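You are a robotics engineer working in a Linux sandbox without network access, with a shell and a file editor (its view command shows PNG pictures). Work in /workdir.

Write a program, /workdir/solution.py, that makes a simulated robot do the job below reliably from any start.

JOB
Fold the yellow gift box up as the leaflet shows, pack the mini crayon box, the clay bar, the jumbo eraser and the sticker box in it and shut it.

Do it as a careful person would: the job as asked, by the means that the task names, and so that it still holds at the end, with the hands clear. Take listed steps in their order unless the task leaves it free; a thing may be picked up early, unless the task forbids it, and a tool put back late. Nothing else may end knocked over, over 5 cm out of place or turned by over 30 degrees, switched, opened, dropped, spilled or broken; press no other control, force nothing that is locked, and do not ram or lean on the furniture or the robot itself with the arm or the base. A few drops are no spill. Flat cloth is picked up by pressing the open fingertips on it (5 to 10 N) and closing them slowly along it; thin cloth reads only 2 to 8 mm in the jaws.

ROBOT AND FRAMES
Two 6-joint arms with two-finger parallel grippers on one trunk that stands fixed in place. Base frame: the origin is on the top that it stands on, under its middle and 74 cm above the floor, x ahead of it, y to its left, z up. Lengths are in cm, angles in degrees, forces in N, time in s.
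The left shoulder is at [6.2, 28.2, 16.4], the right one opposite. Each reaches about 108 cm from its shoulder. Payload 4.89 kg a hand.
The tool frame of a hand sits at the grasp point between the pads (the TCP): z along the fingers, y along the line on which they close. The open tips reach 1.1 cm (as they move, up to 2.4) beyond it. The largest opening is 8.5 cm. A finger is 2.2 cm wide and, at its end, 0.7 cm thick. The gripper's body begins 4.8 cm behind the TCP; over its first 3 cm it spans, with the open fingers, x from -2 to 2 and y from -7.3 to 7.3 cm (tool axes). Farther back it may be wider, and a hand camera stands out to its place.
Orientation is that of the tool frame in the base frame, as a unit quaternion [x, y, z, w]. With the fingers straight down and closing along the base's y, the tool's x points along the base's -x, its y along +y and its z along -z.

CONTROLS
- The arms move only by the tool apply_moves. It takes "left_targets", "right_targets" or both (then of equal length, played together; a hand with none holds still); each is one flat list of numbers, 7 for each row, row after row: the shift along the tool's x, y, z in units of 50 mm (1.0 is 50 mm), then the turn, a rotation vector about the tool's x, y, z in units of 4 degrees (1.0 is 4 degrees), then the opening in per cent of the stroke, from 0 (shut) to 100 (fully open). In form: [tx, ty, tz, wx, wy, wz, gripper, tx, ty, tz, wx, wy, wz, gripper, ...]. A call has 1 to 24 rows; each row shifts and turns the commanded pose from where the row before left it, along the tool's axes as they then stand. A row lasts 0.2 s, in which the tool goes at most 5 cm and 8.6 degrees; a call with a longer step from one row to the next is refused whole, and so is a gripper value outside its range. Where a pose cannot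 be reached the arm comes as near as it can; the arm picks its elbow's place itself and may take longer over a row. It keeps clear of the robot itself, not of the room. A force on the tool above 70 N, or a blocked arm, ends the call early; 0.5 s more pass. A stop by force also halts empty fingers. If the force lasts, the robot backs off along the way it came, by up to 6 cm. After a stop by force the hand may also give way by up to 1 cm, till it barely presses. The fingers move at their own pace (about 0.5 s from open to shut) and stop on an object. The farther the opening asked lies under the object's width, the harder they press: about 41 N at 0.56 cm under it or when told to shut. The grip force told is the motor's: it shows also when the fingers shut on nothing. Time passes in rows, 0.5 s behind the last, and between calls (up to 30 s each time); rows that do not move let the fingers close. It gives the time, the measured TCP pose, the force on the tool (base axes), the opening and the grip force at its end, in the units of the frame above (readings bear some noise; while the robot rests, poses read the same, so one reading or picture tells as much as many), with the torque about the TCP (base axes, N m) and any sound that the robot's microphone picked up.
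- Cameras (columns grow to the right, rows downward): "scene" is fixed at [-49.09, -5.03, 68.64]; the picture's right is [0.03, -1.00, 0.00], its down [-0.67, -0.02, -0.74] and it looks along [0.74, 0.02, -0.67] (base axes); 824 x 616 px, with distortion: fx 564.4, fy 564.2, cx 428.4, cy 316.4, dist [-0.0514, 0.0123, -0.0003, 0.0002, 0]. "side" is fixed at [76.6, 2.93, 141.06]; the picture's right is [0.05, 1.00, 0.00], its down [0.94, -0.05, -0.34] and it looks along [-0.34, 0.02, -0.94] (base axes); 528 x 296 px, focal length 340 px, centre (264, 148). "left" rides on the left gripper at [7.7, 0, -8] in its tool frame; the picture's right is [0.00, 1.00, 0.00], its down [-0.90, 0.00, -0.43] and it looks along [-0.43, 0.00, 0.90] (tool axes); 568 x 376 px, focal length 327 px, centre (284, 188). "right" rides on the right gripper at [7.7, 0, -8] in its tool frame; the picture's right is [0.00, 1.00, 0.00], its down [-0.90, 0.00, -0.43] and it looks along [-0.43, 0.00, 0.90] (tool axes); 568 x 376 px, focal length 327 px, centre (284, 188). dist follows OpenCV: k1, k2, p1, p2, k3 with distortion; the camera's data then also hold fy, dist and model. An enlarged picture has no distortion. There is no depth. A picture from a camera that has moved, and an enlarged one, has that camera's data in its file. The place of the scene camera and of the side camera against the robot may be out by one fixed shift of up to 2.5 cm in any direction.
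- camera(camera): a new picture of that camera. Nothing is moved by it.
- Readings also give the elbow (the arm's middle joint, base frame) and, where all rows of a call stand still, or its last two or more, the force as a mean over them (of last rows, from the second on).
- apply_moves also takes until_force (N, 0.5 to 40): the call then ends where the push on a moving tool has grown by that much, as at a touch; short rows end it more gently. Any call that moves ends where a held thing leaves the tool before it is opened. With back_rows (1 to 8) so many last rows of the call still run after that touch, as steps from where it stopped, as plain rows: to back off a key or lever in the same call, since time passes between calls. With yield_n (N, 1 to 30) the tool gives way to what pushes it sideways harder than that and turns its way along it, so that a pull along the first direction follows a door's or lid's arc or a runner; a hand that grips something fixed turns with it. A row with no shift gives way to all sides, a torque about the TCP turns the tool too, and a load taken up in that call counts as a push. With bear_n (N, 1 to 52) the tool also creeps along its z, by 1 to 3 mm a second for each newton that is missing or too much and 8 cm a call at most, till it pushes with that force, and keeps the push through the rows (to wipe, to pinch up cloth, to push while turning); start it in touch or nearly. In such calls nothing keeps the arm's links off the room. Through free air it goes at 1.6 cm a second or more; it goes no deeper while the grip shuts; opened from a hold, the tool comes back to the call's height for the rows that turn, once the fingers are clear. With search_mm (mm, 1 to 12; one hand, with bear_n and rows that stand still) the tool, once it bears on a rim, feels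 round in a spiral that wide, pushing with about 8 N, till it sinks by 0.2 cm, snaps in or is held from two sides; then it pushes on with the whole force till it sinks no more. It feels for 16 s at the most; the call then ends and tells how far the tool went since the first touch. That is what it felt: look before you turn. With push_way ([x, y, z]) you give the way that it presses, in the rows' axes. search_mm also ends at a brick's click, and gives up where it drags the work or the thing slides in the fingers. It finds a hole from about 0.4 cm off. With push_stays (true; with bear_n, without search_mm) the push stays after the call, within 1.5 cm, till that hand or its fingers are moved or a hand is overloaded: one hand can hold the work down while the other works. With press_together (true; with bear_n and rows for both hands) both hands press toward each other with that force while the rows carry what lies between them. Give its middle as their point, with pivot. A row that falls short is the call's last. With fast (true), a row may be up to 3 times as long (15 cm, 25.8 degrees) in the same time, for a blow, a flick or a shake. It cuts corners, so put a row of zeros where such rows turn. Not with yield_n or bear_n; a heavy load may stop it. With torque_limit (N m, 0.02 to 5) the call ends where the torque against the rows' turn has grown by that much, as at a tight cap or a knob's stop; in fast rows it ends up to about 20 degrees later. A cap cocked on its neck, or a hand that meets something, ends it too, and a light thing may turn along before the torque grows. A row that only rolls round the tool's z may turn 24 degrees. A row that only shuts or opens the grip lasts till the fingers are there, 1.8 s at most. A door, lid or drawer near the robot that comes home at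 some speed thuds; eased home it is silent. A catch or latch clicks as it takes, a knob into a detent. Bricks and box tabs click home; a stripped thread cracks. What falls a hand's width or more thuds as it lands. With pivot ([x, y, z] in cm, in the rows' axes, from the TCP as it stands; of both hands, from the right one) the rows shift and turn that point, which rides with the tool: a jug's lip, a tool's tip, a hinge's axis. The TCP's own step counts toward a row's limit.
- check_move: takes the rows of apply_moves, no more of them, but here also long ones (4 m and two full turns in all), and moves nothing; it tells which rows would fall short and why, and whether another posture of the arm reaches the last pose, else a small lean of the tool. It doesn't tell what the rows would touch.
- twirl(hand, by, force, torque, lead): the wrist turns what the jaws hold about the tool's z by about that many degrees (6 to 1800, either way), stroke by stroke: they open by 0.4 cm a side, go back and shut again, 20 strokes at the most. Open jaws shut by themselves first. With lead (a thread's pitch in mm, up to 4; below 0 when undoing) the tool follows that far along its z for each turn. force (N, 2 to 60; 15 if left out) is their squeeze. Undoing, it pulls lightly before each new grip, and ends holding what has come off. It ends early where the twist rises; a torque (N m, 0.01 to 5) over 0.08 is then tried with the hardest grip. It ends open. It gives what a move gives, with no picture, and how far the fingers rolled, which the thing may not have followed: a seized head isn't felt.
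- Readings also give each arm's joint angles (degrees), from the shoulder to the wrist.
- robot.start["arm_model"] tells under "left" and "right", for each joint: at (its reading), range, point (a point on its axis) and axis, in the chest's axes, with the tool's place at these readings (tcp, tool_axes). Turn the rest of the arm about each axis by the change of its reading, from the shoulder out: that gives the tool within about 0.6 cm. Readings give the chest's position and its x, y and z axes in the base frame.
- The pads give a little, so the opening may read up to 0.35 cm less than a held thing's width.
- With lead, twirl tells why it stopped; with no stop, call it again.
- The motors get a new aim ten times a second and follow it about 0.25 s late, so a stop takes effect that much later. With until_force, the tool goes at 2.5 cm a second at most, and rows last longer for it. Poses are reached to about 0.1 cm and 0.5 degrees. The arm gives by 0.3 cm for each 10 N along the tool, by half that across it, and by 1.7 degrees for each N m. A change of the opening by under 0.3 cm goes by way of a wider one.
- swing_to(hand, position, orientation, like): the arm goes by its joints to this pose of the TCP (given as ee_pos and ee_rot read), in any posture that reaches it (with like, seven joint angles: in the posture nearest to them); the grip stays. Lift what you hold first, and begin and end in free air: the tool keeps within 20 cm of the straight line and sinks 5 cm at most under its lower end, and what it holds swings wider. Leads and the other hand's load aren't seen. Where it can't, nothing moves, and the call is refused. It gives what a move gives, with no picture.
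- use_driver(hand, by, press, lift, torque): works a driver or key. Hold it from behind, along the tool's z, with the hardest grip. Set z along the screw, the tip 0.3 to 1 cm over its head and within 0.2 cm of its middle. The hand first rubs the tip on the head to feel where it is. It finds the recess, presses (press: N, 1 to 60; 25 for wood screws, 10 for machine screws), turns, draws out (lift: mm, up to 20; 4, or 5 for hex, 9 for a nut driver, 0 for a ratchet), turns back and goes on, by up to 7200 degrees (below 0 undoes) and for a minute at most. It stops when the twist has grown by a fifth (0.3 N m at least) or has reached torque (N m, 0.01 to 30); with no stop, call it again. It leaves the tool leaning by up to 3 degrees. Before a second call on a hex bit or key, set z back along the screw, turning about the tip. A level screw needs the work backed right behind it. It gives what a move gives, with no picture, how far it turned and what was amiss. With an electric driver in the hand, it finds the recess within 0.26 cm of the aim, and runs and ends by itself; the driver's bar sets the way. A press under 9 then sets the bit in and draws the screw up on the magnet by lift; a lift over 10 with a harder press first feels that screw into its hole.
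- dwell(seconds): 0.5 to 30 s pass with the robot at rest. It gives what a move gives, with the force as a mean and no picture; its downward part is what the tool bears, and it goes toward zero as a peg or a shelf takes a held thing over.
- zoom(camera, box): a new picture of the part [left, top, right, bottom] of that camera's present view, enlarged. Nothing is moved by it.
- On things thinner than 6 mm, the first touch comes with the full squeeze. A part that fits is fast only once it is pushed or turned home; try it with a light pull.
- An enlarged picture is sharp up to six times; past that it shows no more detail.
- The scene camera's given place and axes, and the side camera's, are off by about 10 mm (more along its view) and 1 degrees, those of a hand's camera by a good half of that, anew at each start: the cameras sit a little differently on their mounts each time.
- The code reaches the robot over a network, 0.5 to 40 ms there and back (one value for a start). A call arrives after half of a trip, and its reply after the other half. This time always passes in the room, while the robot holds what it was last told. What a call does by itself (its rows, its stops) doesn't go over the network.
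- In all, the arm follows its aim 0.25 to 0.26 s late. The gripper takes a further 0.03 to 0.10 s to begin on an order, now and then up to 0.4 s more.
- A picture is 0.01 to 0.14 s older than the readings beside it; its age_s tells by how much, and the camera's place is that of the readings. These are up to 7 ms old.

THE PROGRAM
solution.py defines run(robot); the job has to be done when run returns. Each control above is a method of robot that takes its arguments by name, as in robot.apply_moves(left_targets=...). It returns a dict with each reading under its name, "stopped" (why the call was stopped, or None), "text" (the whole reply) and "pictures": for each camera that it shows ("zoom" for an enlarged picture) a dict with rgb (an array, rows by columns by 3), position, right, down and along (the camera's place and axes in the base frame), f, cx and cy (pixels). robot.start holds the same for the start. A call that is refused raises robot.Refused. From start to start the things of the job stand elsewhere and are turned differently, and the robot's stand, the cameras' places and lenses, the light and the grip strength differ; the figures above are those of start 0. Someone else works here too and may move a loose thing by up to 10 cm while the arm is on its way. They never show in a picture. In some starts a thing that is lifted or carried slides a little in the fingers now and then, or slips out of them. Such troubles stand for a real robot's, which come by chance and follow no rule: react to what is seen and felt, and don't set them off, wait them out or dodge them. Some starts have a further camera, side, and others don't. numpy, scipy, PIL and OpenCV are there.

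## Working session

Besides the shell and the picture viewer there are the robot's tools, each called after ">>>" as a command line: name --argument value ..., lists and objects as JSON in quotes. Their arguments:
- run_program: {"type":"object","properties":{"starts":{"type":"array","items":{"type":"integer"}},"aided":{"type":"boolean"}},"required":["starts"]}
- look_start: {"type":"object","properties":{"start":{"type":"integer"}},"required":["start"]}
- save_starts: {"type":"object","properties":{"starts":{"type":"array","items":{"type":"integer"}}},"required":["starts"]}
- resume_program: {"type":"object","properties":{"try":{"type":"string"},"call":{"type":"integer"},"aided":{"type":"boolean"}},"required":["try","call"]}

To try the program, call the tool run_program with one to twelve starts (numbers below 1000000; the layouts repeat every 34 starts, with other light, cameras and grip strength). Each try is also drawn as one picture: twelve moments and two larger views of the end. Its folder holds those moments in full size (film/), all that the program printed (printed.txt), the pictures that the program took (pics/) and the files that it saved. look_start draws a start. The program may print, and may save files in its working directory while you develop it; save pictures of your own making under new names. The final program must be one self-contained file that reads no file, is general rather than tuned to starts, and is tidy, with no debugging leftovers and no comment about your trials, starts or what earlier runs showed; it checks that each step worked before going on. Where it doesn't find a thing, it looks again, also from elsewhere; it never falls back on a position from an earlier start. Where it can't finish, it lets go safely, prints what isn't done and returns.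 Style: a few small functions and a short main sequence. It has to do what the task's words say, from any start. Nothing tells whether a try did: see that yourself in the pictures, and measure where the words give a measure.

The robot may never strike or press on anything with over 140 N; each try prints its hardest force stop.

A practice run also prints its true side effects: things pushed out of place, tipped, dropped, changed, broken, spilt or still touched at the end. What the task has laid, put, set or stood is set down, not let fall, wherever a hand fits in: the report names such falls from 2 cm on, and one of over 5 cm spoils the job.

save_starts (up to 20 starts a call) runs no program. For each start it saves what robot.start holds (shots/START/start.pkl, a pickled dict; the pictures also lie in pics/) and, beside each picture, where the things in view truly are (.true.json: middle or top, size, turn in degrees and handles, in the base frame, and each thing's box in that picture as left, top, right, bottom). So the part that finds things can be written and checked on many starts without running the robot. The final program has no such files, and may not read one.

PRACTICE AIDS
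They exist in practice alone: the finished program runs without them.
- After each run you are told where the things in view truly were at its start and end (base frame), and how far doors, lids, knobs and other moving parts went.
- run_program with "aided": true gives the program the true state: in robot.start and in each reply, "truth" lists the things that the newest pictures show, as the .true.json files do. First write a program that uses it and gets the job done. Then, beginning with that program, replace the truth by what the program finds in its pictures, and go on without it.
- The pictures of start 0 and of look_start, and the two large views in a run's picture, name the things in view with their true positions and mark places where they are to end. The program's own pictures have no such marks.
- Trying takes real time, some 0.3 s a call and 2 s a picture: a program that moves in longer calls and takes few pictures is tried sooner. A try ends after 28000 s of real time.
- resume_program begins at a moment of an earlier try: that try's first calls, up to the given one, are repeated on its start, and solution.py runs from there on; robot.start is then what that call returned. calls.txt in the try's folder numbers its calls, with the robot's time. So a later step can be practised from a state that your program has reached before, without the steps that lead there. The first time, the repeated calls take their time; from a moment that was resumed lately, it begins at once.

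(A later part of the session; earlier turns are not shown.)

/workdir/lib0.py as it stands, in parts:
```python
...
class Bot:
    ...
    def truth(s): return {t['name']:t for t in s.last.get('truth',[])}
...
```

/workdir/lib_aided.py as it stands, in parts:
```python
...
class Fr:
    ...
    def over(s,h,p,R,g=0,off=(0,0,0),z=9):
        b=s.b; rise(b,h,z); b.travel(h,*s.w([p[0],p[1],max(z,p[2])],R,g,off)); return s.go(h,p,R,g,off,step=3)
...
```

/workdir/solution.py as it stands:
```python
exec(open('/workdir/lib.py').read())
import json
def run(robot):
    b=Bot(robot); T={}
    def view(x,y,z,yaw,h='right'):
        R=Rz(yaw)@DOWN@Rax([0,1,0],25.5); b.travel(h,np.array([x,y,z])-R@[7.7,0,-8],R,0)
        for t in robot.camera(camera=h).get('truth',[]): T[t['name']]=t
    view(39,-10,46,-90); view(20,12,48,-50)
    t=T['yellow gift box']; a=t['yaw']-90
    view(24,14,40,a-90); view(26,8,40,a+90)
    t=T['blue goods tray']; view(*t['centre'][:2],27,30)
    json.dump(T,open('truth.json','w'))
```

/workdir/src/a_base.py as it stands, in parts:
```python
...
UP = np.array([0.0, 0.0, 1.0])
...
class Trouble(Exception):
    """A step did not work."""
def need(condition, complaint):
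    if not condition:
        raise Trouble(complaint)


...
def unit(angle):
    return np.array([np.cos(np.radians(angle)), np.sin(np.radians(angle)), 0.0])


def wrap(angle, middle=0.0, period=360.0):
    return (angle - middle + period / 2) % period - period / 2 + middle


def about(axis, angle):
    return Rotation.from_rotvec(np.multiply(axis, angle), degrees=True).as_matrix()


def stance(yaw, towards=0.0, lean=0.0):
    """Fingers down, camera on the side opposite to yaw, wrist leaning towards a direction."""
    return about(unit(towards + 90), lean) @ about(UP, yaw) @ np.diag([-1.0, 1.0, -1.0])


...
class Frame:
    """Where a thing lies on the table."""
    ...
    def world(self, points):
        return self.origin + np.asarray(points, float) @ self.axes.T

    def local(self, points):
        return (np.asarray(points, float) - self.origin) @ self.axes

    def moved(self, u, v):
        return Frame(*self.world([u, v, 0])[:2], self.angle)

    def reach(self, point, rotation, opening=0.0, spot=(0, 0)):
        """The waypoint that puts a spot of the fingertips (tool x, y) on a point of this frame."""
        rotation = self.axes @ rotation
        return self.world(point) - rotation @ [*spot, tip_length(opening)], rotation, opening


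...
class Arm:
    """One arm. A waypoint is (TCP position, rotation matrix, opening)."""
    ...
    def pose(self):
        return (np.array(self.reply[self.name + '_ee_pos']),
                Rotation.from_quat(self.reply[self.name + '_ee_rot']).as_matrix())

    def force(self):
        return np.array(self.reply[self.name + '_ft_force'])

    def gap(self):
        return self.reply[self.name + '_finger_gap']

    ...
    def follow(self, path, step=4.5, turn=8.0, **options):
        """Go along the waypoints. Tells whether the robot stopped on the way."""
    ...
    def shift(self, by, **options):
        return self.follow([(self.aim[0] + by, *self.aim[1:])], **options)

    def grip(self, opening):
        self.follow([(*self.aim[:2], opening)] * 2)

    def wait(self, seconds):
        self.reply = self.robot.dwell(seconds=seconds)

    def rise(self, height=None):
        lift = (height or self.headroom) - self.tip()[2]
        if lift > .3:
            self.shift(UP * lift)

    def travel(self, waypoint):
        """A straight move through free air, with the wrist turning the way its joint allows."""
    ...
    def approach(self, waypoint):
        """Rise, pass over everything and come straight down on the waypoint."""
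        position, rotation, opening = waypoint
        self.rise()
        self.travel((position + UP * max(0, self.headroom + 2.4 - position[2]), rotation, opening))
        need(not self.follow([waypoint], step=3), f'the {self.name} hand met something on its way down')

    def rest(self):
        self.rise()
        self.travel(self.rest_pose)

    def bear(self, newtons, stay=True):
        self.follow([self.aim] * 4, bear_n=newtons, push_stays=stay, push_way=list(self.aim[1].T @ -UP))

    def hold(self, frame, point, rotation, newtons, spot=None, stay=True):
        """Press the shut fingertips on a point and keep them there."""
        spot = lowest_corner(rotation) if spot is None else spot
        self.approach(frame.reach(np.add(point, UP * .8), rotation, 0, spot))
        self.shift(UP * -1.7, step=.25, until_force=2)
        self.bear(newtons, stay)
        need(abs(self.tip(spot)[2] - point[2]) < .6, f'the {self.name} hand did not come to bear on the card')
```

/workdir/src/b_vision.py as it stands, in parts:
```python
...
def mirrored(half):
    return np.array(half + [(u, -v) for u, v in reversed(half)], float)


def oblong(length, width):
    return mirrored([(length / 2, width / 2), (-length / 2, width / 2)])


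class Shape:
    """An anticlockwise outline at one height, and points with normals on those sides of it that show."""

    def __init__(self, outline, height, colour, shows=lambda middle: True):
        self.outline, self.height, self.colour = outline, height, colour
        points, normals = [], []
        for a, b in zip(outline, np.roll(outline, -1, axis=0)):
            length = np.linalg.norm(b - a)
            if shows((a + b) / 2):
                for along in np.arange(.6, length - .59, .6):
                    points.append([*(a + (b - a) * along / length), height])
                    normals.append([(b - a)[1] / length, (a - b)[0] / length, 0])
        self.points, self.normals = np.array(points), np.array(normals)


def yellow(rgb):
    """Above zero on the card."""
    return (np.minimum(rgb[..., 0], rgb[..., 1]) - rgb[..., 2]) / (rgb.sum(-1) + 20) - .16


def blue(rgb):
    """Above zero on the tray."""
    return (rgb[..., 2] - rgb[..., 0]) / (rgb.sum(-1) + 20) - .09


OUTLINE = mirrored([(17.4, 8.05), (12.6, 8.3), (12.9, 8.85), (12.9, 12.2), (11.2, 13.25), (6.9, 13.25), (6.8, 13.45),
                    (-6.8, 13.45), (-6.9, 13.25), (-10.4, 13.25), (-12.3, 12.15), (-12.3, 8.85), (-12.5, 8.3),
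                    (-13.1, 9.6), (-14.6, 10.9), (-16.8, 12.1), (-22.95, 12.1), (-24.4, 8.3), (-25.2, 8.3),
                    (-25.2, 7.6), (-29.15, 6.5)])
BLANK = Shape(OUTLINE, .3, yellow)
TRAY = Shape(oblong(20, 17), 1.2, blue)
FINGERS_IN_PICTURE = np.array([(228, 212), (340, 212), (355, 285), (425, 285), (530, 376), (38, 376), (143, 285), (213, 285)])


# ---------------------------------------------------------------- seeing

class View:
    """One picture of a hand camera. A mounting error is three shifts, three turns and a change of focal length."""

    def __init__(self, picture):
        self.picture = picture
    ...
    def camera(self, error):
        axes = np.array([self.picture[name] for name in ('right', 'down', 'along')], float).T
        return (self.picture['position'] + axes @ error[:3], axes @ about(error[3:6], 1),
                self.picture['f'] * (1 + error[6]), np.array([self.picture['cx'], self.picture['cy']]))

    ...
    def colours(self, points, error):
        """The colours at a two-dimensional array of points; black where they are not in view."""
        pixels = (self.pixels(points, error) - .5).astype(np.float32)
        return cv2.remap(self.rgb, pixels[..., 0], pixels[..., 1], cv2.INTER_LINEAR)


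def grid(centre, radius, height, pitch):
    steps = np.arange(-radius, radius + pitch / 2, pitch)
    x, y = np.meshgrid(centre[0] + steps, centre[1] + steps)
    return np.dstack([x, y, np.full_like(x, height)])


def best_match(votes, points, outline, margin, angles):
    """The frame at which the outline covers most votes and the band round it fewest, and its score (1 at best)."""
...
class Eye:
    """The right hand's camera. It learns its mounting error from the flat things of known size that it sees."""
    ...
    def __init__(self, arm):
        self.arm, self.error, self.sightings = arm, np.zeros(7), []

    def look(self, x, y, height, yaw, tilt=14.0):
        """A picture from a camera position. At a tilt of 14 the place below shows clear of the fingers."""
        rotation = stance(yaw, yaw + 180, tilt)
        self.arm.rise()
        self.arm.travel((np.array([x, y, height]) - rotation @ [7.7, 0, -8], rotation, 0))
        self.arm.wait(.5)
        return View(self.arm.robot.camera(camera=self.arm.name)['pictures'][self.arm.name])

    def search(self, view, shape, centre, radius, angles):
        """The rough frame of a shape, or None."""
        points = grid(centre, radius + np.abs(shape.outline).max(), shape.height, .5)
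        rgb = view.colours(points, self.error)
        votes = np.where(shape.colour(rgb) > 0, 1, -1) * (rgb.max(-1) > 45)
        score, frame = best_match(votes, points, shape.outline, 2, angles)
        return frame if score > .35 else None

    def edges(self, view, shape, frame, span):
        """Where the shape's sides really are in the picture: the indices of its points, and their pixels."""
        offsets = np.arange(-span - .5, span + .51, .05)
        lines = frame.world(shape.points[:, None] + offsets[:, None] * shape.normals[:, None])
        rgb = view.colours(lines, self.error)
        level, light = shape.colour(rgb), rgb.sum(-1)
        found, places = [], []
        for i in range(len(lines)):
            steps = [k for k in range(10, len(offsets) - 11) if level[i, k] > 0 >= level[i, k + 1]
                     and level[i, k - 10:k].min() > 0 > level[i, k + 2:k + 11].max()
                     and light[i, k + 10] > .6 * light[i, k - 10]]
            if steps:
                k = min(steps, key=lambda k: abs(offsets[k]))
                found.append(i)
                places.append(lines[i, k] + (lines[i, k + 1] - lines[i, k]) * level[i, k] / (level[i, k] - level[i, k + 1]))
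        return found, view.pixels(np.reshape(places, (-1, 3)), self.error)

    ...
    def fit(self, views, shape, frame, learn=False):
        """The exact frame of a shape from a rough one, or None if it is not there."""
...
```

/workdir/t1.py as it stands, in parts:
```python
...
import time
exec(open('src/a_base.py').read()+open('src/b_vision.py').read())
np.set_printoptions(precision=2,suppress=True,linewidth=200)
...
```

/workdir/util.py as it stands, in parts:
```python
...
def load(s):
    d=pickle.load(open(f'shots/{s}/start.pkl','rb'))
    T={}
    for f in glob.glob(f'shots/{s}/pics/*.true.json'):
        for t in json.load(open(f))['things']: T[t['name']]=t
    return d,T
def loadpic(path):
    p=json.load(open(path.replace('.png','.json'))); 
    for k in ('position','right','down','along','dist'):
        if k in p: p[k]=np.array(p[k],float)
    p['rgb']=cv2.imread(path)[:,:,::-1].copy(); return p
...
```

View /tmp/a.png

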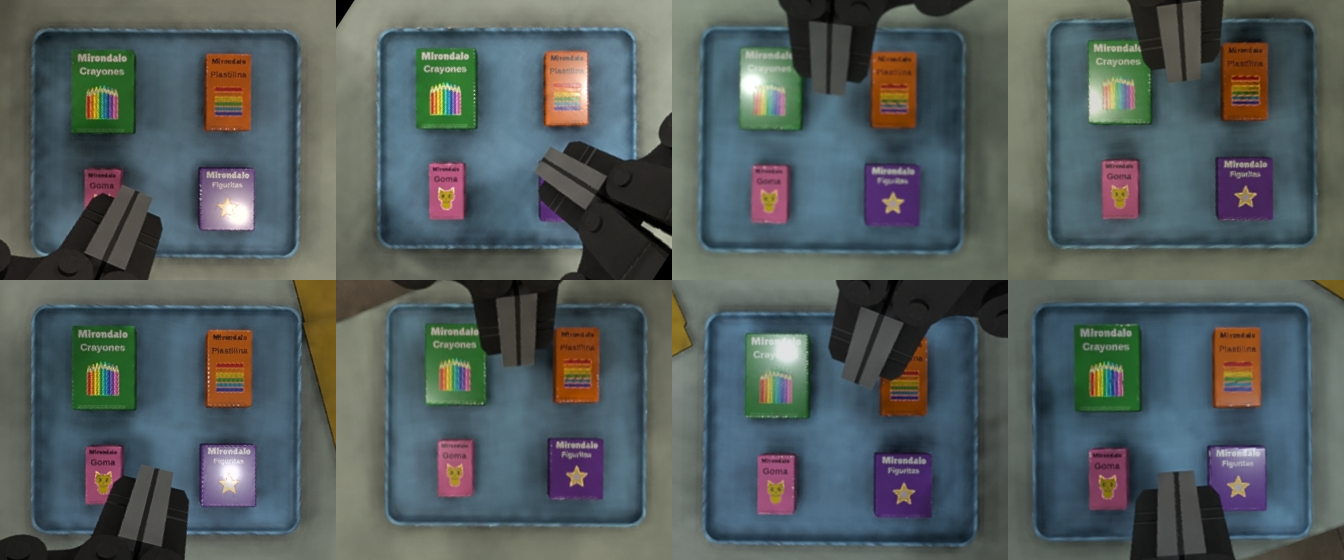

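```bash
cd /workdir; python - <<'E'
import re
s=open('src/b_vision.py').read()
a=s.index('class Shape'); b=s.index('FINGERS_IN_PICTURE =')
s=s[:a]+'''class Shape:
    """An anticlockwise outline at one height, and points with normals on those sides of it that show."""

    def __init__(self, name, outline, height, colour, shows=lambda u, v: True):
        self.name, self.outline, self.height, self.colour = name, outline, height, colour
        points, normals = [], []
        for a, b in zip(outline, np.roll(outline, -1, axis=0)):
            length = np.linalg.norm(b - a)
            if shows(*(a + b) / 2):
                for along in np.arange(.6, length - .59, .6):
                    points.append([*(a + (b - a) * along / length), height])
                    normals.append([(b - a)[1] / length, (a - b)[0] / length, 0])
        self.points, self.normals = np.array(points), np.array(normals)


def yellow(rgb):
    """Above zero on the card."""
    return (np.minimum(rgb[..., 0], rgb[..., 1]) - rgb[..., 2]) / (rgb.sum(-1) + 20) - .16


def blue(rgb):
    """Above zero on the tray."""
    return (rgb[..., 2] - rgb[..., 0]) / (rgb.sum(-1) + 20) - .09


def tinted(hue, spread):
    """A function that is above zero on things of that hue, even where they gleam."""
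    def colour(rgb):
        hsv = cv2.cvtColor(rgb, cv2.COLOR_RGB2HSV)
        return np.minimum(spread - abs(wrap(hsv[..., 0] - hue)), 100 * hsv[..., 1] - 18)
    return colour


INNER_WALL_EDGE = [(17.4, 8.05), (12.6, 8.3)]
SIDE_EDGE = [(12.9, 8.85), (12.9, 12.2), (11.2, 13.25), (6.9, 13.25), (6.8, 13.45),
             (-6.8, 13.45), (-6.9, 13.25), (-10.4, 13.25), (-12.3, 12.15), (-12.3, 8.85)]
LID_EDGE = [(-12.5, 8.3), (-13.1, 9.6), (-14.6, 10.9), (-16.8, 12.1), (-22.95, 12.1), (-24.4, 8.3),
            (-25.2, 8.3), (-25.2, 7.6), (-29.15, 6.5)]
BLANK = Shape('flat box', mirrored(INNER_WALL_EDGE + SIDE_EDGE + LID_EDGE), .3, yellow)
STRIP = Shape('box', mirrored(INNER_WALL_EDGE + [(12, 10), (-12, 10)] + LID_EDGE), .3, yellow, lambda u, v: not -12.6 < u < 14)
LID = Shape('lid', mirrored([(8, 10), (-12, 10)] + LID_EDGE), .3, yellow, lambda u, v: u < -12.6)
RIM = Shape('open box', mirrored([(7.3, 8.8), (-7, 8.8), (-20, 8.3)]), 5.0, yellow, lambda u, v: u > -1)
SHUT = Shape('shut box', oblong(14.6, 17.6), 5.1, yellow)
TRAY = Shape('tray', oblong(20, 17), 1.2, blue)
GOODS = [(Shape('mini crayon box', oblong(6, 4.5), 1.5, tinted(135, 28)), (-3.1, 2.6)),
         (Shape('clay bar', oblong(5.5, 3.2), 1.5, tinted(18, 13)), (-3.1, -3.4)),
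         (Shape('jumbo eraser', oblong(4.2, 2.6), 1.4, tinted(333, 20)), (2.6, -3.4)),
         (Shape('sticker box', oblong(4.5, 4), 1.5, tinted(272, 25)), (2.6, 2.6))]
'''+s[b:]
s=s.replace('''    def look(self, x, y, height, yaw, tilt=14.0):
        """A picture from a camera position. At a tilt of 14 the place below shows clear of the fingers."""
        rotation = stance(yaw, yaw + 180, tilt)''','''    def look(self, x, y, height, yaw, tilt=20.0):
        """A picture from a camera position. At a tilt of 25 it looks straight down; less shows more behind the fingers."""
        rotation = stance(yaw, yaw, tilt)''')
a=s.index('    def search'); b=s.index('    def edges')
s=s[:a]+'''    def search(self, view, shape, centre, radius, angles, pitch=.5):
        """The frame in which a shape matches the picture best, or None."""
        points = grid(centre, radius + np.abs(shape.outline).max(), shape.height, pitch)
        rgb = view.colours(points, self.error)
        votes = np.where(shape.colour(rgb) > 0, 1, -1) * (rgb.max(-1) > 45)
        score, frame = best_match(votes, points, shape.outline, 4 * pitch, angles)
        return frame if score > .3 else None

'''+s[b:]
s+='''
    def find(self, shape, angles, *places, learn=False):
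        """The frame of a shape as seen from these camera places, or else from others near them."""
        for detour in ([0, 0, 0, 0], [3, -4, 7, 0], [7, 2, 4, -20]):
            self.views = [self.look(*np.add(place, detour)) for place in places]
            frame = self.search(self.views[0], shape, places[0][:2], 25, angles)
            frame = frame and self.fit(self.views, shape, frame, learn)
            if frame:
                return frame
        raise Trouble(f'the {shape.name} is not to be seen')

    def refind(self, shape, frame, over, height):
        """Find the box anew from above a point of its middle line."""
        place = (*frame.world([over, 0, 0])[:2], height, frame.angle + 90)
        return self.find(shape, frame.angle + np.arange(-32, 33, 4), place)

    def sees_card(self, frame, *points):
        """Whether the last picture shows card at any of these points."""
        return (yellow(self.views[-1].colours(frame.world([points]), self.error)) > 0).any()
'''
s=s.replace("self.arm, self.error, self.sightings = arm, np.zeros(7), []","self.arm, self.error, self.sightings, self.views = arm, np.zeros(7), [], []")
open('src/b_vision.py','w').write(s)
E
cat > src/c_moves.py <<'E'


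# ---------------------------------------------------------------- making room

PARKING = (34, -25)
FOLDING_PLACE = Frame(30, 6, 25)
PACKING_PLACE = Frame(42, -1.5, -25)
FINISHING_PLACE = np.array([7, 19, 0])
ROBOT_PARTS = np.array([(0, 0), (-3.4, 9.4), (6.5, 28)])


class Rig:
    """Both arms and the eye."""

    def __init__(self, robot):
        self.left = Arm(robot, 'left', -40, (np.array([42, 30, 20]), stance(-60), 0))
        self.right = Arm(robot, 'right', 50, (np.array([40, -18, 20]), stance(60), 0))
        self.eye = Eye(self.right)

    def keep_above(self, height):
        self.left.headroom = self.right.headroom = height


def find_tray(rig, near, height, learn=False):
    return rig.eye.find(TRAY, range(0, 180, 4), (*near[:2], height, 75), learn=learn)


def slide_tray(rig, tray, goal):
    """Pinch the tray's rim and slide it to a frame."""
    arm = rig.right
    for _ in range(4):
        tray = find_tray(rig, tray.origin, 36)
        turn = wrap(goal.angle - tray.angle, 0, 180)
        if np.linalg.norm(goal.origin - tray.origin) < 1.5 and abs(turn) < 8:
            return tray
        side = round((wrap(tray.angle, 45, 90) - tray.angle) / 90) * 90
        rim, rotation = unit(side) * [9.8, 8.3, 0] + UP * .65, stance(wrap(tray.angle + side + 90, 50, 180) - tray.angle)
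        arm.approach(tray.reach(rim + UP * 1.2, rotation, 2.4))
        if not arm.follow([tray.reach(rim, rotation, 2.4)], step=.5, until_force=12):
            arm.grip(0)
            if .12 < arm.gap() < .6:
                arm.follow([Frame(*goal.pose[:2], tray.angle + turn).reach(rim + UP * .03, rotation)], step=2)
                tray = goal
            arm.grip(2.4)
    raise Trouble('the tray does not stay where it is put')


def dragging_point(box, way):
    """A point of the flat box that the hand can get at, with room for the fingertips to slip."""
    def merit(point):
        clearance = np.linalg.norm(box.world(point)[:2] - ROBOT_PARTS, axis=1).min()
        room = min(cv2.pointPolygonTest(np.float32(BLANK.outline), tuple(p[:2]), True) for p in (point, point + way * .5))
        return 5 * min(clearance, 15) + 8 * min(room, 2.5) - np.hypot(point[0] + 4, point[1])
    return max((np.array([u, v, .3]) for u in range(-24, 16) for v in range(-11, 12)), key=merit)


def drag_blank(arm, box, way):
    way = way * min(1, 12 / np.linalg.norm(way))
    arm.hold(box, dragging_point(box, way @ box.axes), stance(60 - box.angle, -box.angle, 15), 12)
    arm.shift(way * 1.25, step=1, bear_n=12, push_way=list(arm.aim[1].T @ -UP))


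def turn_blank(arm, box, by):
    """Push the side edge of the inner wall round; the flat box turns about the back wall."""
    side, pivot = np.sign(by), np.array([-13, 0, 0])

    def at(angle, v, z):
        return box.reach(pivot + about(UP, angle) @ ([15.3, -side * v, z] - pivot), stance(angle), 0, (0, .42 * side))
    arm.approach(at(0, 9.4, .9))
    arm.follow([at(0, 9.4, .12)], step=.25)
    arm.follow([at(angle, 8.1, .12) for angle in np.linspace(0, by, int(abs(by) / 2) + 2)] + [at(by, 8.8, .12)])


def place_blank(rig):
    """Bring the flat box to where both hands get at all its flaps."""
    box = rig.eye.find(BLANK, range(-150, 210, 4), (20, 12, 48, -50), learn=True)
    for _ in range(14):
        turn = FOLDING_PLACE.angle - box.angle
        way = FOLDING_PLACE.world([-13, 0, 0]) - box.world([-13, 0, 0]) + [np.clip(-turn / 8 - 3, 0, 4), 0, 0]
        if abs(turn) > 4 and np.linalg.norm(way) < 4:
            turn_blank(rig.right, box, np.clip(turn * 1.1, -35, 35))
        elif np.linalg.norm(way) > 1.5:
            drag_blank(rig.right, box, way)
        else:
            views = [(*box.world([-4, v, 0])[:2], 40, box.angle + yaw) for v, yaw in ((2, -90), (-2, 90))]
            return rig.eye.find(BLANK, [box.angle], *views, learn=True)
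        box = rig.eye.find(BLANK, range(-150, 210, 4), (22, 6, 46, -50))
    raise Trouble('the flat box cannot be brought to the folding place')


# ---------------------------------------------------------------- folding

def flap_point(hinge, inward, radius, angle, behind):
    """The point at a radius from the hinge on a flap folded by an angle, somewhat behind the middle of the card."""
    cos, sin, _ = unit(angle)
    return [*hinge, .15] - unit(inward) * (radius * cos + behind * sin) + UP * (radius * sin - behind * cos)


def raise_flap(arm, box, hinge, inward, length, angle, seconds=7):
    """Prise a flat flap up by its edge, get behind it and press it over. It springs back to 0.6 of that angle.

    Returns how far inward of its expected place the edge was felt.
    """
    face, push, error = (-1.1, 0), box.axes @ unit(inward), 0.0

    def at(radius, fold, lift=0.0, behind=.08):
        point = flap_point(hinge, inward, radius, fold, behind) + unit(inward) * error + UP * lift
        return box.reach(point, stance(inward), 0, face)
    arm.approach(at(length + 1.2, 0, 1))
    for bite in (.45, .55, .65):
        arm.follow([at(length + 1.2, 0, .3), at(length + .8, 0, .15)], step=.3)
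        arm.follow([at(length + .4, 0)], step=.2)
        for depth in (.3, .6, .9):
            arm.follow([at(length - depth, 0)], step=.15)
            if -arm.force() @ push > 4:
                break
        error += (arm.pose()[0] - at(length, 0)[0]) @ push
        arm.follow([at(length - bite, fold) for fold in (0, *np.linspace(3, 72, 13))])
        lifted = np.linalg.norm(arm.force()) > 4
        arm.follow([at(length + .5, 72), at(length + 1.2, 50), at(length + 1.2, 22)])
        if lifted:
            break
    need(lifted, 'a flap does not come up')
    arm.follow([at(length, fold, -1.1, .15) for fold in range(26, 78, 10)]
               + [at(length - 1.1, fold, 0, .15) for fold in np.linspace(84, angle, 8)])
    arm.wait(seconds)
    arm.follow([at(length - 1.1, fold, 0, .15) for fold in np.linspace(angle, 65, 5)])
    return error


def fold_ear(arm, box, end, side):
    """Sweep an ear well past square. The fingers push low and lean away, so that its side wall stays upright."""
    yaw = 180 if end > 0 else 0

    def at(angle, off=0.0, lift=0.0):
        along, outward = unit(angle) * [end, -side, 0], unit(90 - angle) * [end, side, 0]
        thickness = abs(outward) @ [1.1, .42, 0]
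        point = [end * 6.8, side * 8.8, .85 + lift] + along * 3.8 + outward * (.15 + thickness + off)
        return box.reach(point, stance(yaw, np.degrees(np.arctan2(outward[1], outward[0])), 13))
    arm.approach(at(0, 1.5, .7))
    arm.follow([at(0, 1)], step=.5)
    arm.follow([at(angle) for angle in np.linspace(0, 150, 16)])
    arm.wait(6)
    arm.follow([at(angle) for angle in np.linspace(150, 70, 6)])


def fold_sides(rig, box):
    for side, holder, folder, rotation in ((-1, rig.left, rig.right, stance(180, 90, 25)),
                                           (1, rig.right, rig.left, stance(0, -90, 20))):
        holder.hold(box, [0, -2 * side, .3], rotation, 25)
        raise_flap(folder, box, (-.5, side * 8.65), -90 * side, 4.75, 137)
        folder.rise()
        rig.left.rest()
        box = rig.eye.refind(STRIP, box, -4, 40)
        need(not rig.eye.sees_card(box, [0, side * 12.8, .3]), 'a side wall does not stand')
    return box


def jaw(box, u, z, lean, opening, finger=-1, v=0.0):
    """Jaws that close along u, with the pad of the rear (-1) or front (1) finger at a point."""
    return box.reach([u, v, z], stance(-90, 0, lean), opening, (0, finger * opening / 2))


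def raise_front_wall(arm, box):
    """Pinch the inner wall and carry it on an arc, so that the crease at the base breaks."""
    error = raise_flap(arm, box, (12, 0), 180, 5.3, 100, seconds=3)

    def at(wall, inner, along=2.7, opening=0.0):
        u, z, _ = [7.15 - error, .15, 0] + unit(wall) * 4.8 + unit(inner) * along
        return box.reach([u, 0, z], stance(-90, 0, 90 - inner), opening)
    arm.rise(8)
    arm.travel(at(0, 62, 8, 3.6))
    arm.follow([at(0, 62, opening=3.6)], step=1.5)
    arm.follow([at(0, 62)] * 2)
    need(.1 < arm.gap() < .7, 'the inner wall is not in the jaws')
    arm.follow([at(wall, 62 + wall * .48) for wall in np.linspace(7.5, 90, 12)], step=.6, turn=4)
    arm.wait(5)
    arm.follow([at(wall, 105) for wall in (80, 70, 60)])
    arm.grip(3.6)
    arm.follow([at(60, 105, 7, 3.6)])


def roll_inner_wall(arm, box):
    """Roll the inner wall over the ears and pinch it against the front wall."""
    arm.travel(jaw(box, 12.5, 11, 35, 5))
    arm.follow([jaw(box, u, z, lean, 5) for u, z, lean in (
        (11.5, 6.8, 35), (8, 7.2, 35), (5.5, 7.2, 35), (3.8, 6.7, 35), (3.3, 5.2, 30),
        (3.7, 3.3, 20), (4.4, 2.2, 10), (4.5, 1.4, 3))], step=.5, turn=3)

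    def outside(lean, width, z):
        return jaw(box, 7.3 - 3.5 * np.sin(np.radians(lean)), z, lean, width, 1)
    arm.follow([outside(0, 3.2, 1.2), outside(-12, 3.6, 1.25)], step=.5, turn=4)
    arm.follow([(*outside(-12, 2.8, 1.25)[:2], 0)] * 3)
    for lean in (-8, -4, 0):
        arm.follow([(*outside(lean, arm.gap(), 1.35)[:2], 0)] * 2, turn=4)
    need(.7 < arm.gap() < 1.2, 'the inner wall does not lie against the front wall')
    arm.grip(2.6)


def press_wall_top(arm, box, v):
    arm.hold(box, [6.8, v, 5.15], stance(180), 8, stay=False)
    arm.bear(25)


def fold_front(rig, box):
    rig.right.hold(box, [-4.5, 0, .3], stance(90, 180, 30), 25)
    for side in (1, -1):
        fold_ear(rig.left, box, 1, side)
    raise_front_wall(rig.left, box)
    roll_inner_wall(rig.left, box)
    for v in (4.5, -4.5):
        press_wall_top(rig.left, box, v)
    rig.left.rest()
    box = rig.eye.refind(LID, box, -8, 38)
    need(not rig.eye.sees_card(box, [9.7, 0, .3]), 'the front wall does not stand')
    return box


def fold_back_ears(rig, box):
    rig.left.hold(box, [6.85, 0, 5.05], stance(180, 0, 20), 25)
    for side in (-1, 1):
        fold_ear(rig.right, box, -1, side)
    rig.right.rise()
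    rig.left.rest()
    box = rig.eye.refind(LID, box, -8, 38)
    need(not rig.eye.sees_card(box, [-11, 9.6, .3], [-11, -9.6, .3]), 'a back ear is not folded in')
    return box


def side_grip(box, tipped, lean, opening=0.0):
    """The jaws on the right side wall, with the box tipped about its back crease."""
    return box.reach([-7.15, -8.65, .15] + about([0, -1, 0], tipped) @ [7.6, 0, 2], stance(180, 0, lean - tipped), opening)


def take_side_wall(arm, box, tipped, lean):
    position, rotation, opening = side_grip(box, tipped, lean, 3.4)
    arm.rise()
    arm.travel((position - rotation[:, 2] * 9, rotation, opening))
    arm.follow([(position, rotation, opening)], step=2)
    arm.follow([side_grip(box, tipped, lean)] * 2)
    need(.1 < arm.gap() < .6, 'the side wall is not in the jaws')


def leave_side_wall(arm):
    arm.grip(3.4)
    arm.shift(arm.aim[1][:, 2] * -9)


def fold_back_wall(rig, box):
    """Slide the box to the packing place and tip it up against its lid, which creases the back wall."""
    arm, ahead = rig.right, box.moved(6, 0)
    take_side_wall(arm, box, 0, 30)
    arm.follow([side_grip(Frame(*pose), 0, 30) for pose in np.linspace(ahead.pose, PACKING_PLACE.pose, 12)], step=2)
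    box = PACKING_PLACE
    rig.left.hold(box, [-20, 3, .3], stance(-150, 90, 25), 25)
    arm.follow([side_grip(box, tipped, 30) for tipped in np.linspace(5, 90, 18)])
    arm.wait(6)
    arm.follow([side_grip(box, tipped, 30) for tipped in np.linspace(85, 50, 8)])
    leave_side_wall(arm)
    rig.keep_above(17)
    rig.left.rest()
    return rig.eye.refind(LID, box, -16, 40)


def fold_lid_flaps(rig, box):
    """The side flaps go past square. The tuck stays short of it, for its spring holds the lid shut."""
    rig.left.hold(box, [-20, 3, .3], stance(-150, 90, 25), 25)
    raise_flap(rig.right, box, (-20, -8.2), 90, 3.9, 163)
    rig.right.rise()
    rig.left.rest()
    rig.right.hold(box, [-17, -2, .3], stance(90, 0, 20), 30)
    raise_flap(rig.left, box, (-20, 8.2), -90, 3.9, 163)
    raise_flap(rig.left, box, (-25.2, 2), 0, 3.9, 108)
    rig.left.rest()
    rig.eye.views = [rig.eye.look(*box.world([-18, 0, 0])[:2], 40, box.angle + 90)]
    need(not rig.eye.sees_card(box, [-20, 11, .3], [-20, -11, .3]), 'a flap of the lid does not stand')
    take_side_wall(rig.right, box, 41, 41)
    rig.right.follow([side_grip(box, tipped, 30 + tipped * 11 / 41) for tipped in np.linspace(41, 0, 8)])
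    leave_side_wall(rig.right)
    return rig.eye.refind(RIM, box, 1, 34)
E
cat > src/d_pack.py <<'E'


# ---------------------------------------------------------------- packing

def spot(rig, good, near, radius):
    """The frame of one of the goods, from straight above a place, or None."""
    view = rig.eye.look(*near[:2], 32, 110, tilt=14)
    frame = rig.eye.search(view, good, near, radius, range(0, 180, 10), .25)
    return frame and rig.eye.search(view, good, frame.origin, 2, frame.angle + np.arange(-10, 11, 2), .1)


def find_good(rig, good, tray, box):
    for near in (tray.origin, box.origin, (tray.origin + box.origin) / 2):
        frame = spot(rig, good, near, 18)
        frame = frame and spot(rig, good, frame.origin, 12)
        if frame:
            return frame
    raise Trouble(f'the {good.name} is not to be seen')


def lies_inside(good, frame, box):
    """Whether it lies clear of where the flaps of the lid come down."""
    corners = box.local(frame.world(np.c_[good.outline, np.zeros(4)]))
    return (corners[:, :2] > [-7.2, -7.7]).all() and (corners[:, :2] < [5.7, 7.7]).all()


def carry(arm, good, frame, box, place):
    """Take one of the goods by its long sides and set it down in the box. Tells whether it was still held there."""
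    width = np.ptp(good.outline[:, 1])
    grasp, rotation, _ = frame.reach([0, 0, .8], stance(wrap(frame.angle, 75, 180) - frame.angle), width)
    arm.approach((grasp + UP * 3, rotation, width + 2.2))
    if arm.follow([(grasp, rotation, width + 2.2)], step=1, until_force=6):
        return False
    arm.grip(width - .7)
    if abs(arm.gap() - width) > .5:
        return False
    goal, rotation, _ = box.reach([*place, .7], stance(180), width)
    if arm.shift(UP * 5.8, step=2) or arm.travel((goal + UP * 5.9, rotation, width - .7)):
        return False
    if arm.shift(UP * -4.4, step=1.5):
        return False
    arm.shift(UP * -2, step=.3, until_force=3)
    held = arm.gap() > width - .5
    arm.grip(width + 1)
    return held


def pack(rig, tray, box):
    for good, place in GOODS:
        frame = find_good(rig, good, tray, box)
        for _ in range(4):
            carry(rig.right, good, frame, box, place)
            frame = find_good(rig, good, box, tray)
            if lies_inside(good, frame, box):
                break
        else:
            raise Trouble(f'the {good.name} does not go into the box')
        box = rig.eye.refind(RIM, box, 1, 34)
    return box


# ---------------------------------------------------------------- shutting

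def lid_point(wall, lid, along, behind=.15):
    """The point (u, z) at a distance along the lid, for given folds of the back wall and the lid."""
    return (flap_point((-7.15, 0), 0, 4.85, wall, 0) + flap_point((0, 0), 0, along, wall + lid, behind) - UP * .15)[::2]


def swing_lid(arm, box):
    """Bring the lid over with the rear finger while the front finger steers the tuck in behind the front wall."""
    span = 3.5

    def at(point, lean, opening):
        return jaw(box, *point, lean, opening, v=3.5)

    def behind_edge(angle):
        bend = (angle - 40) / 10
        return lid_point(angle - bend, bend, 13.2) + [-.3, -1.6]

    def on_tuck(lid, tuck):
        ahead, below, _ = about(UP, tuck) @ [2.3, -.15, 0] + [0, .15, 0]
        back = np.sqrt(span ** 2 - below ** 2)
        return at(lid_point(90, lid, 13.2 + ahead - back), np.degrees(np.arctan2(below, back)) - 90 + lid, span)
    arm.rise()
    arm.travel(at(behind_edge(40) + [-2, 9], -15, 0))
    arm.follow([at(behind_edge(40) + [-2, 0], -15, 0)], step=3)
    arm.follow([at(behind_edge(angle), -3 - angle * .3, 0) for angle in np.linspace(40, 90, 8)]
               + [at(lid_point(90, lid, 11.3, .4), -35, 0) for lid in (12, 24, 36, 46)])
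    arm.follow([at(lid_point(90, 54, 11.3), -36, opening) for opening in np.linspace(0, span, 7)])
    arm.follow([on_tuck(lid, tuck) for lid, tuck in (
        (54, 45), (54, 60), (55, 75), (56, 90), (58, 103), (62, 110), (70, 110), (73, 107), (76, 103))], step=.6, turn=4)
    arm.follow([at(lid_point(90, lid, 10.3), lean, span) for lid, lean in ((77, 10), (82, -10), (90, -10))], step=.6, turn=4)


def shut(rig, box):
    rig.right.hold(box, [6.4, -5.5, 5.05], about([1, 0, 0], 15) @ stance(180, 0, 22), 18, spot=(-1.1, 0))
    swing_lid(rig.left, box)
    rig.left.wait(8)
    rig.right.rise()
    rig.left.rest()
    box = rig.eye.refind(SHUT, box, 0, 36)
    rig.eye.views = [rig.eye.look(*box.world([5, -16, 0])[:2], 24, box.angle + 90, tilt=0)]
    need(not rig.eye.sees_card(box, [4, 8, 6.3]), 'the lid does not stay shut')
    return box


def push_aside(rig, box, tray_home):
    """Push the shut box back with open fingers till the tray's own place is free."""
    way = FINISHING_PLACE - box.origin
    stops = [box.origin + way * part for part in np.linspace(0, 1, 20)]
    stop = next((stop for stop in stops[10:] if np.linalg.norm(stop - tray_home.origin) > 26), stops[-1])
    heading = np.degrees(np.arctan2(-way[1], -way[0]))

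    def at(frame, u):
        return frame.reach([u, 0, 2], stance(180, 0, 15), 7.5, (-1.1, 0))
    rig.right.approach(at(box, 9))
    rig.right.follow([at(box, 7.4), at(Frame(*stops[4][:2], heading), 7.4), at(Frame(*stop[:2], heading), 7.4),
                      at(Frame(*stop[:2], heading), 12)], step=1.5)


# ---------------------------------------------------------------- the job

def do_job(rig):
    rig.left.rest()
    home = find_tray(rig, (39, -8), 48, learn=True)
    home = find_tray(rig, home.origin, 36, learn=True)
    tray = slide_tray(rig, home, Frame(*PARKING, home.angle))
    box = place_blank(rig)
    box = fold_sides(rig, box)
    box = fold_front(rig, box)
    box = fold_back_ears(rig, box)
    box = fold_back_wall(rig, box)
    box = fold_lid_flaps(rig, box)
    box = pack(rig, tray, box)
    box = shut(rig, box)
    push_aside(rig, box, home)
    slide_tray(rig, tray, home)


def run(robot):
    rig = Rig(robot)
    try:
        do_job(rig)
        print('The box is folded, packed and shut.')
    except (Trouble, robot.Refused) as trouble:
        print(f'Not finished: {trouble}.')
    rig.left.rest()
    rig.right.rest()
E
cat > dev.py <<'E'


# ======== DEV ========
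import traceback, json
np.set_printoptions(precision=2, suppress=True, linewidth=200)
SH={'left side':'Ls','right side':'Rs','left front ear':'Lfe','right front ear':'Rfe','left back ear':'Lbe','right back ear':'Rbe','front wall':'F','wall top':'T','inner wall':'I','back wall':'B','lid':'Lid','left lid wing':'Lw','right lid wing':'Rw','lid flap':'Tk'}
LOG=open('log.txt','w')
def log(*a): print(*a,file=LOG,flush=True)
TRUTH={}; CALL=[0]; VERB=[False]
class Spy:
    def __init__(s,r): s.r=r; s.start=r.start; s.Refused=r.Refused
    def __getattr__(s,n):
        def f(**k):
            r=getattr(s.r,n)(**k); CALL[0]+=1
            if n=='camera':
                TRUTH.clear(); TRUTH.update({t['name']:t for t in r.get('truth',[])})
            else:
                h='left' if 'left_targets' in k else 'right'
                odd=[l[:170] for l in r['text'].split('\n') if any(w in l for w in ('heard','out of reach','stopped in')) and 'as much as was asked' not in l]
                if odd: log('  !!',CALL[0],f"t{r['time']:.0f}",odd)
                if n=='dwell' and k['seconds']>1: log('  dwell',CALL[0],r['left_ft_force'],r['right_ft_force'])
                if VERB[0] and n=='apply_moves': log('    mv',CALL[0],h,len(k[h+'_targets'])//7,r[h+'_ee_pos'],r[h+'_ft_force'],r[h+'_finger_gap'])
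            return r
        return f
def angles(): return ' '.join(f"{SH.get(k[16:],k[16:])}={v['now']:.0f}" for k,v in sorted(TRUTH.items()) if 'now' in v and abs(v['now'])>1.5)
def err(shape,fr):
    t=TRUTH.get({'tray':'blue goods tray'}.get(shape.name,shape.name)) or (TRUTH.get('yellow gift box') if shape.colour is yellow else None)
    if not t or fr is None: return ''
    a=t['yaw']-(0 if shape.name=='tray' else 90); c=np.array(t['centre'])
    if shape.colour is yellow and t.get('tilt',0)>10: c=c+unit(a)*7.15*(1-np.cos(np.radians(t['tilt'])))
    return f"err {(fr.origin-c*[1,1,0])@fr.axes[:,:2]} {wrap(fr.angle-a,0,180):.1f}"
_find=Eye.find
def find_(s,shape,*a,**k):
    f=_find(s,shape,*a,**k); log(' find',CALL[0],shape.name,f.pose,err(shape,f),angles(),s.error*[1,1,1,1,1,1,100] if k.get('learn') else ''); return f
Eye.find=find_
_spot=spot
def spot(rig,good,*a):
    f=_spot(rig,good,*a); log(' spot',CALL[0],good.name,f and f.pose,err(good,f)); return f
def traced(n):
    g=globals()[n]
    def f(*a,**k):
        log(n,'@',CALL[0]); r=g(*a,**k)
        if isinstance(r,(float,bool,np.bool_)): log('  ->',round(float(r),2))
        return r
    globals()[n]=f
for n in 'slide_tray drag_blank turn_blank place_blank raise_flap fold_ear fold_sides raise_front_wall roll_inner_wall press_wall_top fold_front fold_back_ears take_side_wall fold_back_wall fold_lid_flaps carry pack swing_lid shut push_aside'.split(): traced(n)
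def peek(rig,tag='',cams=('scene','right','left')):
    T={}
    for c in cams: rig.right.robot.camera(camera=c); T.update(TRUTH)
    TRUTH.update(T); t=T.get('yellow gift box',{}); log('##',tag,t.get('centre'),t.get('yaw',90)-90,t.get('tilt'),angles())
_job=do_job
def do_job(rig):
    try: (globals().get('trial') or _job)(rig)
    except Exception:
        log(traceback.format_exc(limit=-6)[-900:]); peek(rig,'fail'); raise
_run=run
def run(robot): _run(Spy(robot))
E
cat > mk.sh <<'E'
#!/bin/bash
# mk.sh        -> final program ; mk.sh dev [tail.py] -> with logging
cd /workdir; cat src/a_base.py src/b_vision.py src/c_moves.py src/d_pack.py > solution.py
[ "$1" = dev ] && cat dev.py $2 >> solution.py
python -c "import ast;ast.parse(open('solution.py').read())"
E
chmod +x mk.sh; ./mk.sh dev
cat > t3.py <<'E'
from util import *
import time
exec(open('src/a_base.py').read()+open('src/b_vision.py').read())
np.set_printoptions(precision=2,suppress=True,linewidth=200)
print(stance(0,0,25.5)@[-.43,0,.9])
for s in (20,25,21,33,6,19,29,44):
    V=[View(loadpic(f)) for f in sorted(glob.glob(f'runs/039_start{s}/pics/*_right.png'))[-5:]]; T=json.load(open(f'runs/039_start{s}/truth.json'))
    e=Eye(None); c=T['blue goods tray']['centre']; t0=time.time()
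    for g,_ in GOODS:
        f=e.search(V[4],g,c,18,range(0,180,10),.25); f=f and e.search(V[4],g,f.origin,2,f.angle+np.arange(-10,11,2),.1); t=T[g.name]
        print(f and np.r_[f.pose[:2]-t['centre'][:2],wrap(f.angle-t['yaw']-90,0,180)],end=' ')
    print(round(time.time()-t0,2))
E
python t3.py
```

```text
[ 0.  0. -1.]
[0.75 0.55 1.  ] [ 0.25 -0.   -1.  ] None None 0.05
[0.15 0.3  1.  ] [-0.05 -0.   -1.  ] [-0.1   0.45  1.  ] None 0.05
None [-0.4  0.2 -8. ] [-0.4  0.4 -2. ] [-0.45  0.55 -2.  ] 0.04
None [ 0.6  -0.45  0.  ] [ 0.65 -0.2   4.  ] [ 0.55 -0.25 -2.  ] 0.05
[-0.  -0.2 -2. ] [-0.   -0.15  0.  ] None None 0.04
None [ 0.5  -0.65  0.  ] [ 0.8 -0.6  0. ] [ 0.55 -0.5  -2.  ] 0.04
[-0.8 -0.8  3. ] None [-0.5 -0.5 -3. ] [-0.35 -0.65  1.  ] 0.05
[ 0.65 -0.15 -2.  ] [-0.1 -0.1  4. ] [ 0.45 -0.4   4.  ] [-0.    0.15 -6.  ] 0.05
```

```bash
cd /workdir; sed -i 's/return frame if score > .3 else None/return frame if score > .17 else None/' src/b_vision.py; python t3.py; ./mk.sh dev
```

```text
[ 0.  0. -1.]
[0.75 0.55 1.  ] [ 0.25 -0.   -1.  ] [-4.3   3.35 67.  ] [ 5.8 -6.4 59. ] 0.06
[0.15 0.3  1.  ] [-0.05 -0.   -1.  ] [-0.1   0.45  1.  ] [ -3.65   2.   -27.  ] 0.05
[-0.4  0.6  0. ] [-0.4  0.2 -8. ] [-0.4  0.4 -2. ] [-0.45  0.55 -2.  ] 0.05
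[  2.8  -5.4 -82. ] [ 0.6  -0.45  0.  ] [ 0.65 -0.2   4.  ] [ 0.55 -0.25 -2.  ] 0.05
[-0.  -0.2 -2. ] [-0.   -0.15  0.  ] [ -1.5  -0.7 -90. ] [ 0.05 -0.05  0.  ] 0.05
[  0.2  -1.5 -88. ] [ 0.5  -0.65  0.  ] [ 0.8 -0.6  0. ] [ 0.55 -0.5  -2.  ] 0.05
[-0.8 -0.8  3. ] [-1.7 -0.8 89. ] [-0.5 -0.5 -3. ] [-0.35 -0.65  1.  ] 0.05
[ 0.65 -0.15 -2.  ] [-0.1 -0.1  4. ] [ 0.45 -0.4   4.  ] [-0.    0.15 -6.  ] 0.05
```

>>> run_program --starts '[0]' --aided true

```text
start 0: the program ran to its end; ended at 273 s after 154 calls; force stops 0; side effects: kit tray was pushed out of place; picture: runs/040_start0/film.png
truly, at the start (base frame, cm): yellow gift box middle [23.7, 21.0, 0.2], turned 111.0 degrees; mini crayon box middle [53.6, -15.7, 1.3], turned -178.0 degrees; yellow gift box inside top [23.5, 21.0, 0.3], turned 111.0 degrees; clay bar middle [44.6, -16.0, 1.3], turned -178.0 degrees; jumbo eraser middle [53.3, -8.0, 1.2], turned -178.0 degrees; sticker box middle [44.3, -8.3, 1.3], turned -178.0 degrees; yellow gift box inner wall middle [37.7, 26.3, 0.2], turned to -0.0 degrees (shut 90.0, open 0.0); yellow gift box wall top middle [35.2, 25.4, 0.2], turned to -0.0 degrees (shut 90.0, open 0.0); yellow gift box front wall middle [32.6, 24.4, 0.2], turned to -0.0 degrees (shut 90.0, open 0.0); yellow gift box left front ear middle [36.7, 14.1, 0.2], turned to -0.0 degrees (shut 90.0, open 0.0); blue goods tray middle [48.9, -12.2, 0.6], turned -178.0 degrees; yellow gift box right front ear middle [28.9, 34.8, 0.2], turned to -0.0 degrees (shut 90.0, open 0.0)
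truly, at the end (base frame, cm): yellow gift box middle [30.2, 6.3, 0.2], turned 112.0 degrees; mini crayon box middle [38.6, -29.0, 1.3], turned -178.0 degrees; yellow gift box inside top [30.0, 6.2, 0.3], turned 112.0 degrees; clay bar middle [29.6, -29.3, 1.3], turned -178.0 degrees; jumbo eraser middle [38.2, -21.3, 1.2], turned -178.0 degrees; sticker box middle [29.3, -21.6, 1.3], turned -178.0 degrees; blue goods tray middle [33.9, -25.4, 0.6], turned -178.0 degrees; yellow gift box right front ear middle [34.2, 14.6, 3.0], turned to 87.9 degrees (shut 90.0, open 0.0); yellow gift box left side middle [33.6, -2.1, 2.5], turned to 80.0 degrees (shut 90.0, open 0.0); yellow gift box wall top middle [39.5, 10.1, 4.3], turned to 46.0 degrees (shut 90.0, open 0.0); yellow gift box inner wall middle [37.4, 9.2, 5.3], turned to 64.9 degrees (shut 90.0, open 0.0); yellow gift box left back ear middle [24.8, -5.8, 2.5], turned to -1.0 degrees (shut 90.0, open 0.0); yellow gift box left front ear middle [38.9, 3.2, 3.0], turned to 88.6 degrees (shut 90.0, open 0.0); yellow gift box front wall middle [38.2, 9.6, 2.0], turned to 51.4 degrees (shut 90.0, open 0.0); yellow gift box right side middle [26.7, 14.6, 2.5], turned to 80.2 degrees (shut 90.0, open 0.0); yellow gift box left lid wing middle [16.5, -10.2, 0.2], turned to 0.1 degrees (shut 90.0, open 0.0)
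truly, parts that move: yellow gift box inner wall turns from 90 (shut) to 0 (open) degrees: -0 at the start, -3 to 117.7 on the way, 64.9 at the end; yellow gift box wall top turns from 90 (shut) to 0 (open) degrees: -0 at the start, -0.1 to 87.8 on the way, 46 at the end; yellow gift box front wall turns from 90 (shut) to 0 (open) degrees: -0 at the start, -0.1 to 90.6 on the way, 51.4 at the end; yellow gift box left front ear turns from 90 (shut) to 0 (open) degrees: -0 at the start, -2.8 to 152 on the way, 88.6 at the end; yellow gift box right front ear turns from 90 (shut) to 0 (open) degrees: -0 at the start, -0 to 151.4 on the way, 87.9 at the end; yellow gift box right side turns from 90 (shut) to 0 (open) degrees: 0 at the start, 0 to 133.8 on the way, 80.2 at the end; yellow gift box left side turns from 90 (shut) to 0 (open) degrees: 0 at the start, 0 to 135.8 on the way, 80 at the end; yellow gift box back wall turns from 90 (shut) to 0 (open) degrees: -0 at the start, -0 to 0.8 on the way, 0.2 at the end
Not finished: the left hand did not come to bear on the card.
```

```bash
cd /workdir; cat runs/040_start0/log.txt
```

```text
 find 4 tray [ 48.97 -11.88   1.95]   [-0.    0.13 -1.36  0.07 -0.38 -0.04 -0.65]
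 find 7 tray [ 48.82 -11.88   1.89] err [-0.07  0.32] -0.1  [-0.    0.12 -1.28  0.09 -0.47 -0.04 -0.67]
slide_tray @ 7
 find 10 tray [ 48.81 -11.89   1.93] err [-0.08  0.32] -0.1  
 find 20 tray [ 33.81 -25.17   1.81] err [-0.08  0.23] -0.2  
place_blank @ 20
 find 23 flat box [23.89 20.48 20.87] err [-0.01 -0.56] -0.1  [-0.01  0.11 -1.2  -0.3  -0.78 -0.07 -0.23]
drag_blank @ 23
 find 32 flat box [28.68  9.45 18.17] err [ 0.09 -0.61] 0.2  
drag_blank @ 32
 find 41 flat box [30.6   4.68 16.73] err [ 0.14 -0.58] -0.3  
turn_blank @ 41
 find 49 flat box [30.41  5.74 22.19] err [-0.02 -0.59] 0.2  
 find 56 flat box [30.1   6.26 22.15] err [-0.11  0.  ] 0.1  [-0.2  -0.02 -0.93  0.29 -0.42 -0.04 -0.35]
fold_sides @ 56
raise_flap @ 60
  dwell 69 [-2.6, 3.6, 24.4] [1.8, -4.4, 3.4]
  -> -0.01
 find 76 box [30.08  6.39 22.09] err [-0.03 -0.  ] 0.1 Ls=80 
raise_flap @ 80
  dwell 89 [0.9, 1.5, 2.8] [-2.2, -5.9, 23.4]
  -> 0.02
 find 96 box [30.2   6.28 22.28] err [-0.1   0.02] 0.3 Ls=80 Rs=78 
fold_front @ 96
fold_ear @ 100
  dwell 105 [0.7, 0.1, 0.4] [-0.3, -3.3, 24.5]
fold_ear @ 106
  dwell 112 [0.8, -0.2, 0.7] [-1.4, -1.0, 24.7]
raise_front_wall @ 113
raise_flap @ 113
  dwell 123 [2.9, 1.9, 1.5] [-2.9, -1.4, 26.2]
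  -> -0.02
  dwell 130 [3.3, 0.2, -4.7] [-1.6, -0.2, 24.8]
roll_inner_wall @ 133
press_wall_top @ 142
 File "solution.py", line 854, in f
    log(n,'@',CALL[0]); r=g(*a,**k)
                          ~^^^^^^^^
  File "solution.py", line 596, in fold_front
    press_wall_top(rig.left, box, v)
    ~~~~~~~~~~~~~~^^^^^^^^^^^^^^^^^^
  File "solution.py", line 854, in f
    log(n,'@',CALL[0]); r=g(*a,**k)
                          ~^^^^^^^^
  File "solution.py", line 585, in press_wall_top
    arm.hold(box, [6.8, v, 5.15], stance(180), 8, stay=False)
    ~~~~~~~~^^^^^^^^^^^^^^^^^^^^^^^^^^^^^^^^^^^^^^^^^^^^^^^^^
  File "solution.py", line 181, in hold
    need(abs(self.tip(spot)[2] - point[2]) < .6, f'the {self.name} hand did not come to bear on the card')
    ~~~~^^^^^^^^^^^^^^^^^^^^^^^^^^^^^^^^^^^^^^^^^^^^^^^^^^^^^^^^^^^^^^^^^^^^^^^^^^^^^^^^^^^^^^^^^^^^^^^^^^
  File "solution.py", line 21, in need
    raise Trouble(complaint)
<run_path>.Trouble: the left hand did not come to bear on the card

## fail [30.2, 6.3, 0.1] 22.0 0 F=52 I=66 Lfe=88 Ls=81 Rfe=88 Rs=81 T=46
```

```bash
cd /workdir; cat > tr.py <<'E'
def trial(rig):
    import time; t0=time.time()
    box=Frame(30.2,6.28,22.28); arm=rig.left; rig.eye.error=np.array([-.2,-.02,-.93,.29,-.42,-.04,-.0035])
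    def S(t): peek(rig,f'{t} F{arm.force()@box.axes} gap {arm.gap()} {time.time()-t0:.0f}s',('left','right'))
    arm.travel(jaw(box, 12.5, 11, 35, 5)); S('start')
    arm.follow([jaw(box, u, z, lean, 5) for u, z, lean in (
        (11.5, 6.8, 35), (8, 7.2, 35), (5.5, 7.2, 35), (3.8, 6.7, 35), (3.3, 5.2, 30),
        (3.7, 3.3, 20), (4.4, 2.2, 10), (4.5, 1.4, 3))], step=.5, turn=3); S('rolled')
    def outside(lean, width, z):
        return jaw(box, 7.3 - 3.5 * np.sin(np.radians(lean)), z, lean, width, 1)
    arm.follow([outside(0, 3.2, 1.2), outside(-12, 3.6, 1.25)], step=.5, turn=4); S('b')
    arm.follow([(*outside(-12, 2.8, 1.25)[:2], 0)] * 3); S('shut')
    for lean in (-8, -4, 0):
        arm.follow([(*outside(lean, arm.gap(), 1.35)[:2], 0)] * 2, turn=4); S(lean)
    arm.grip(1.3); S('1.3')
    arm.grip(2.6); S('2.6')
E
./mk.sh dev tr.py; sed -n '130,136p' runs/040_start0/calls.txt | cut -c1-150
```

```text
130 235.1 s dwell
131 236.2 s apply_moves
132 238.2 s apply_moves
133 238.9 s apply_moves
134 240.8 s apply_moves
135 246.1 s apply_moves
136 249.8 s apply_moves
```

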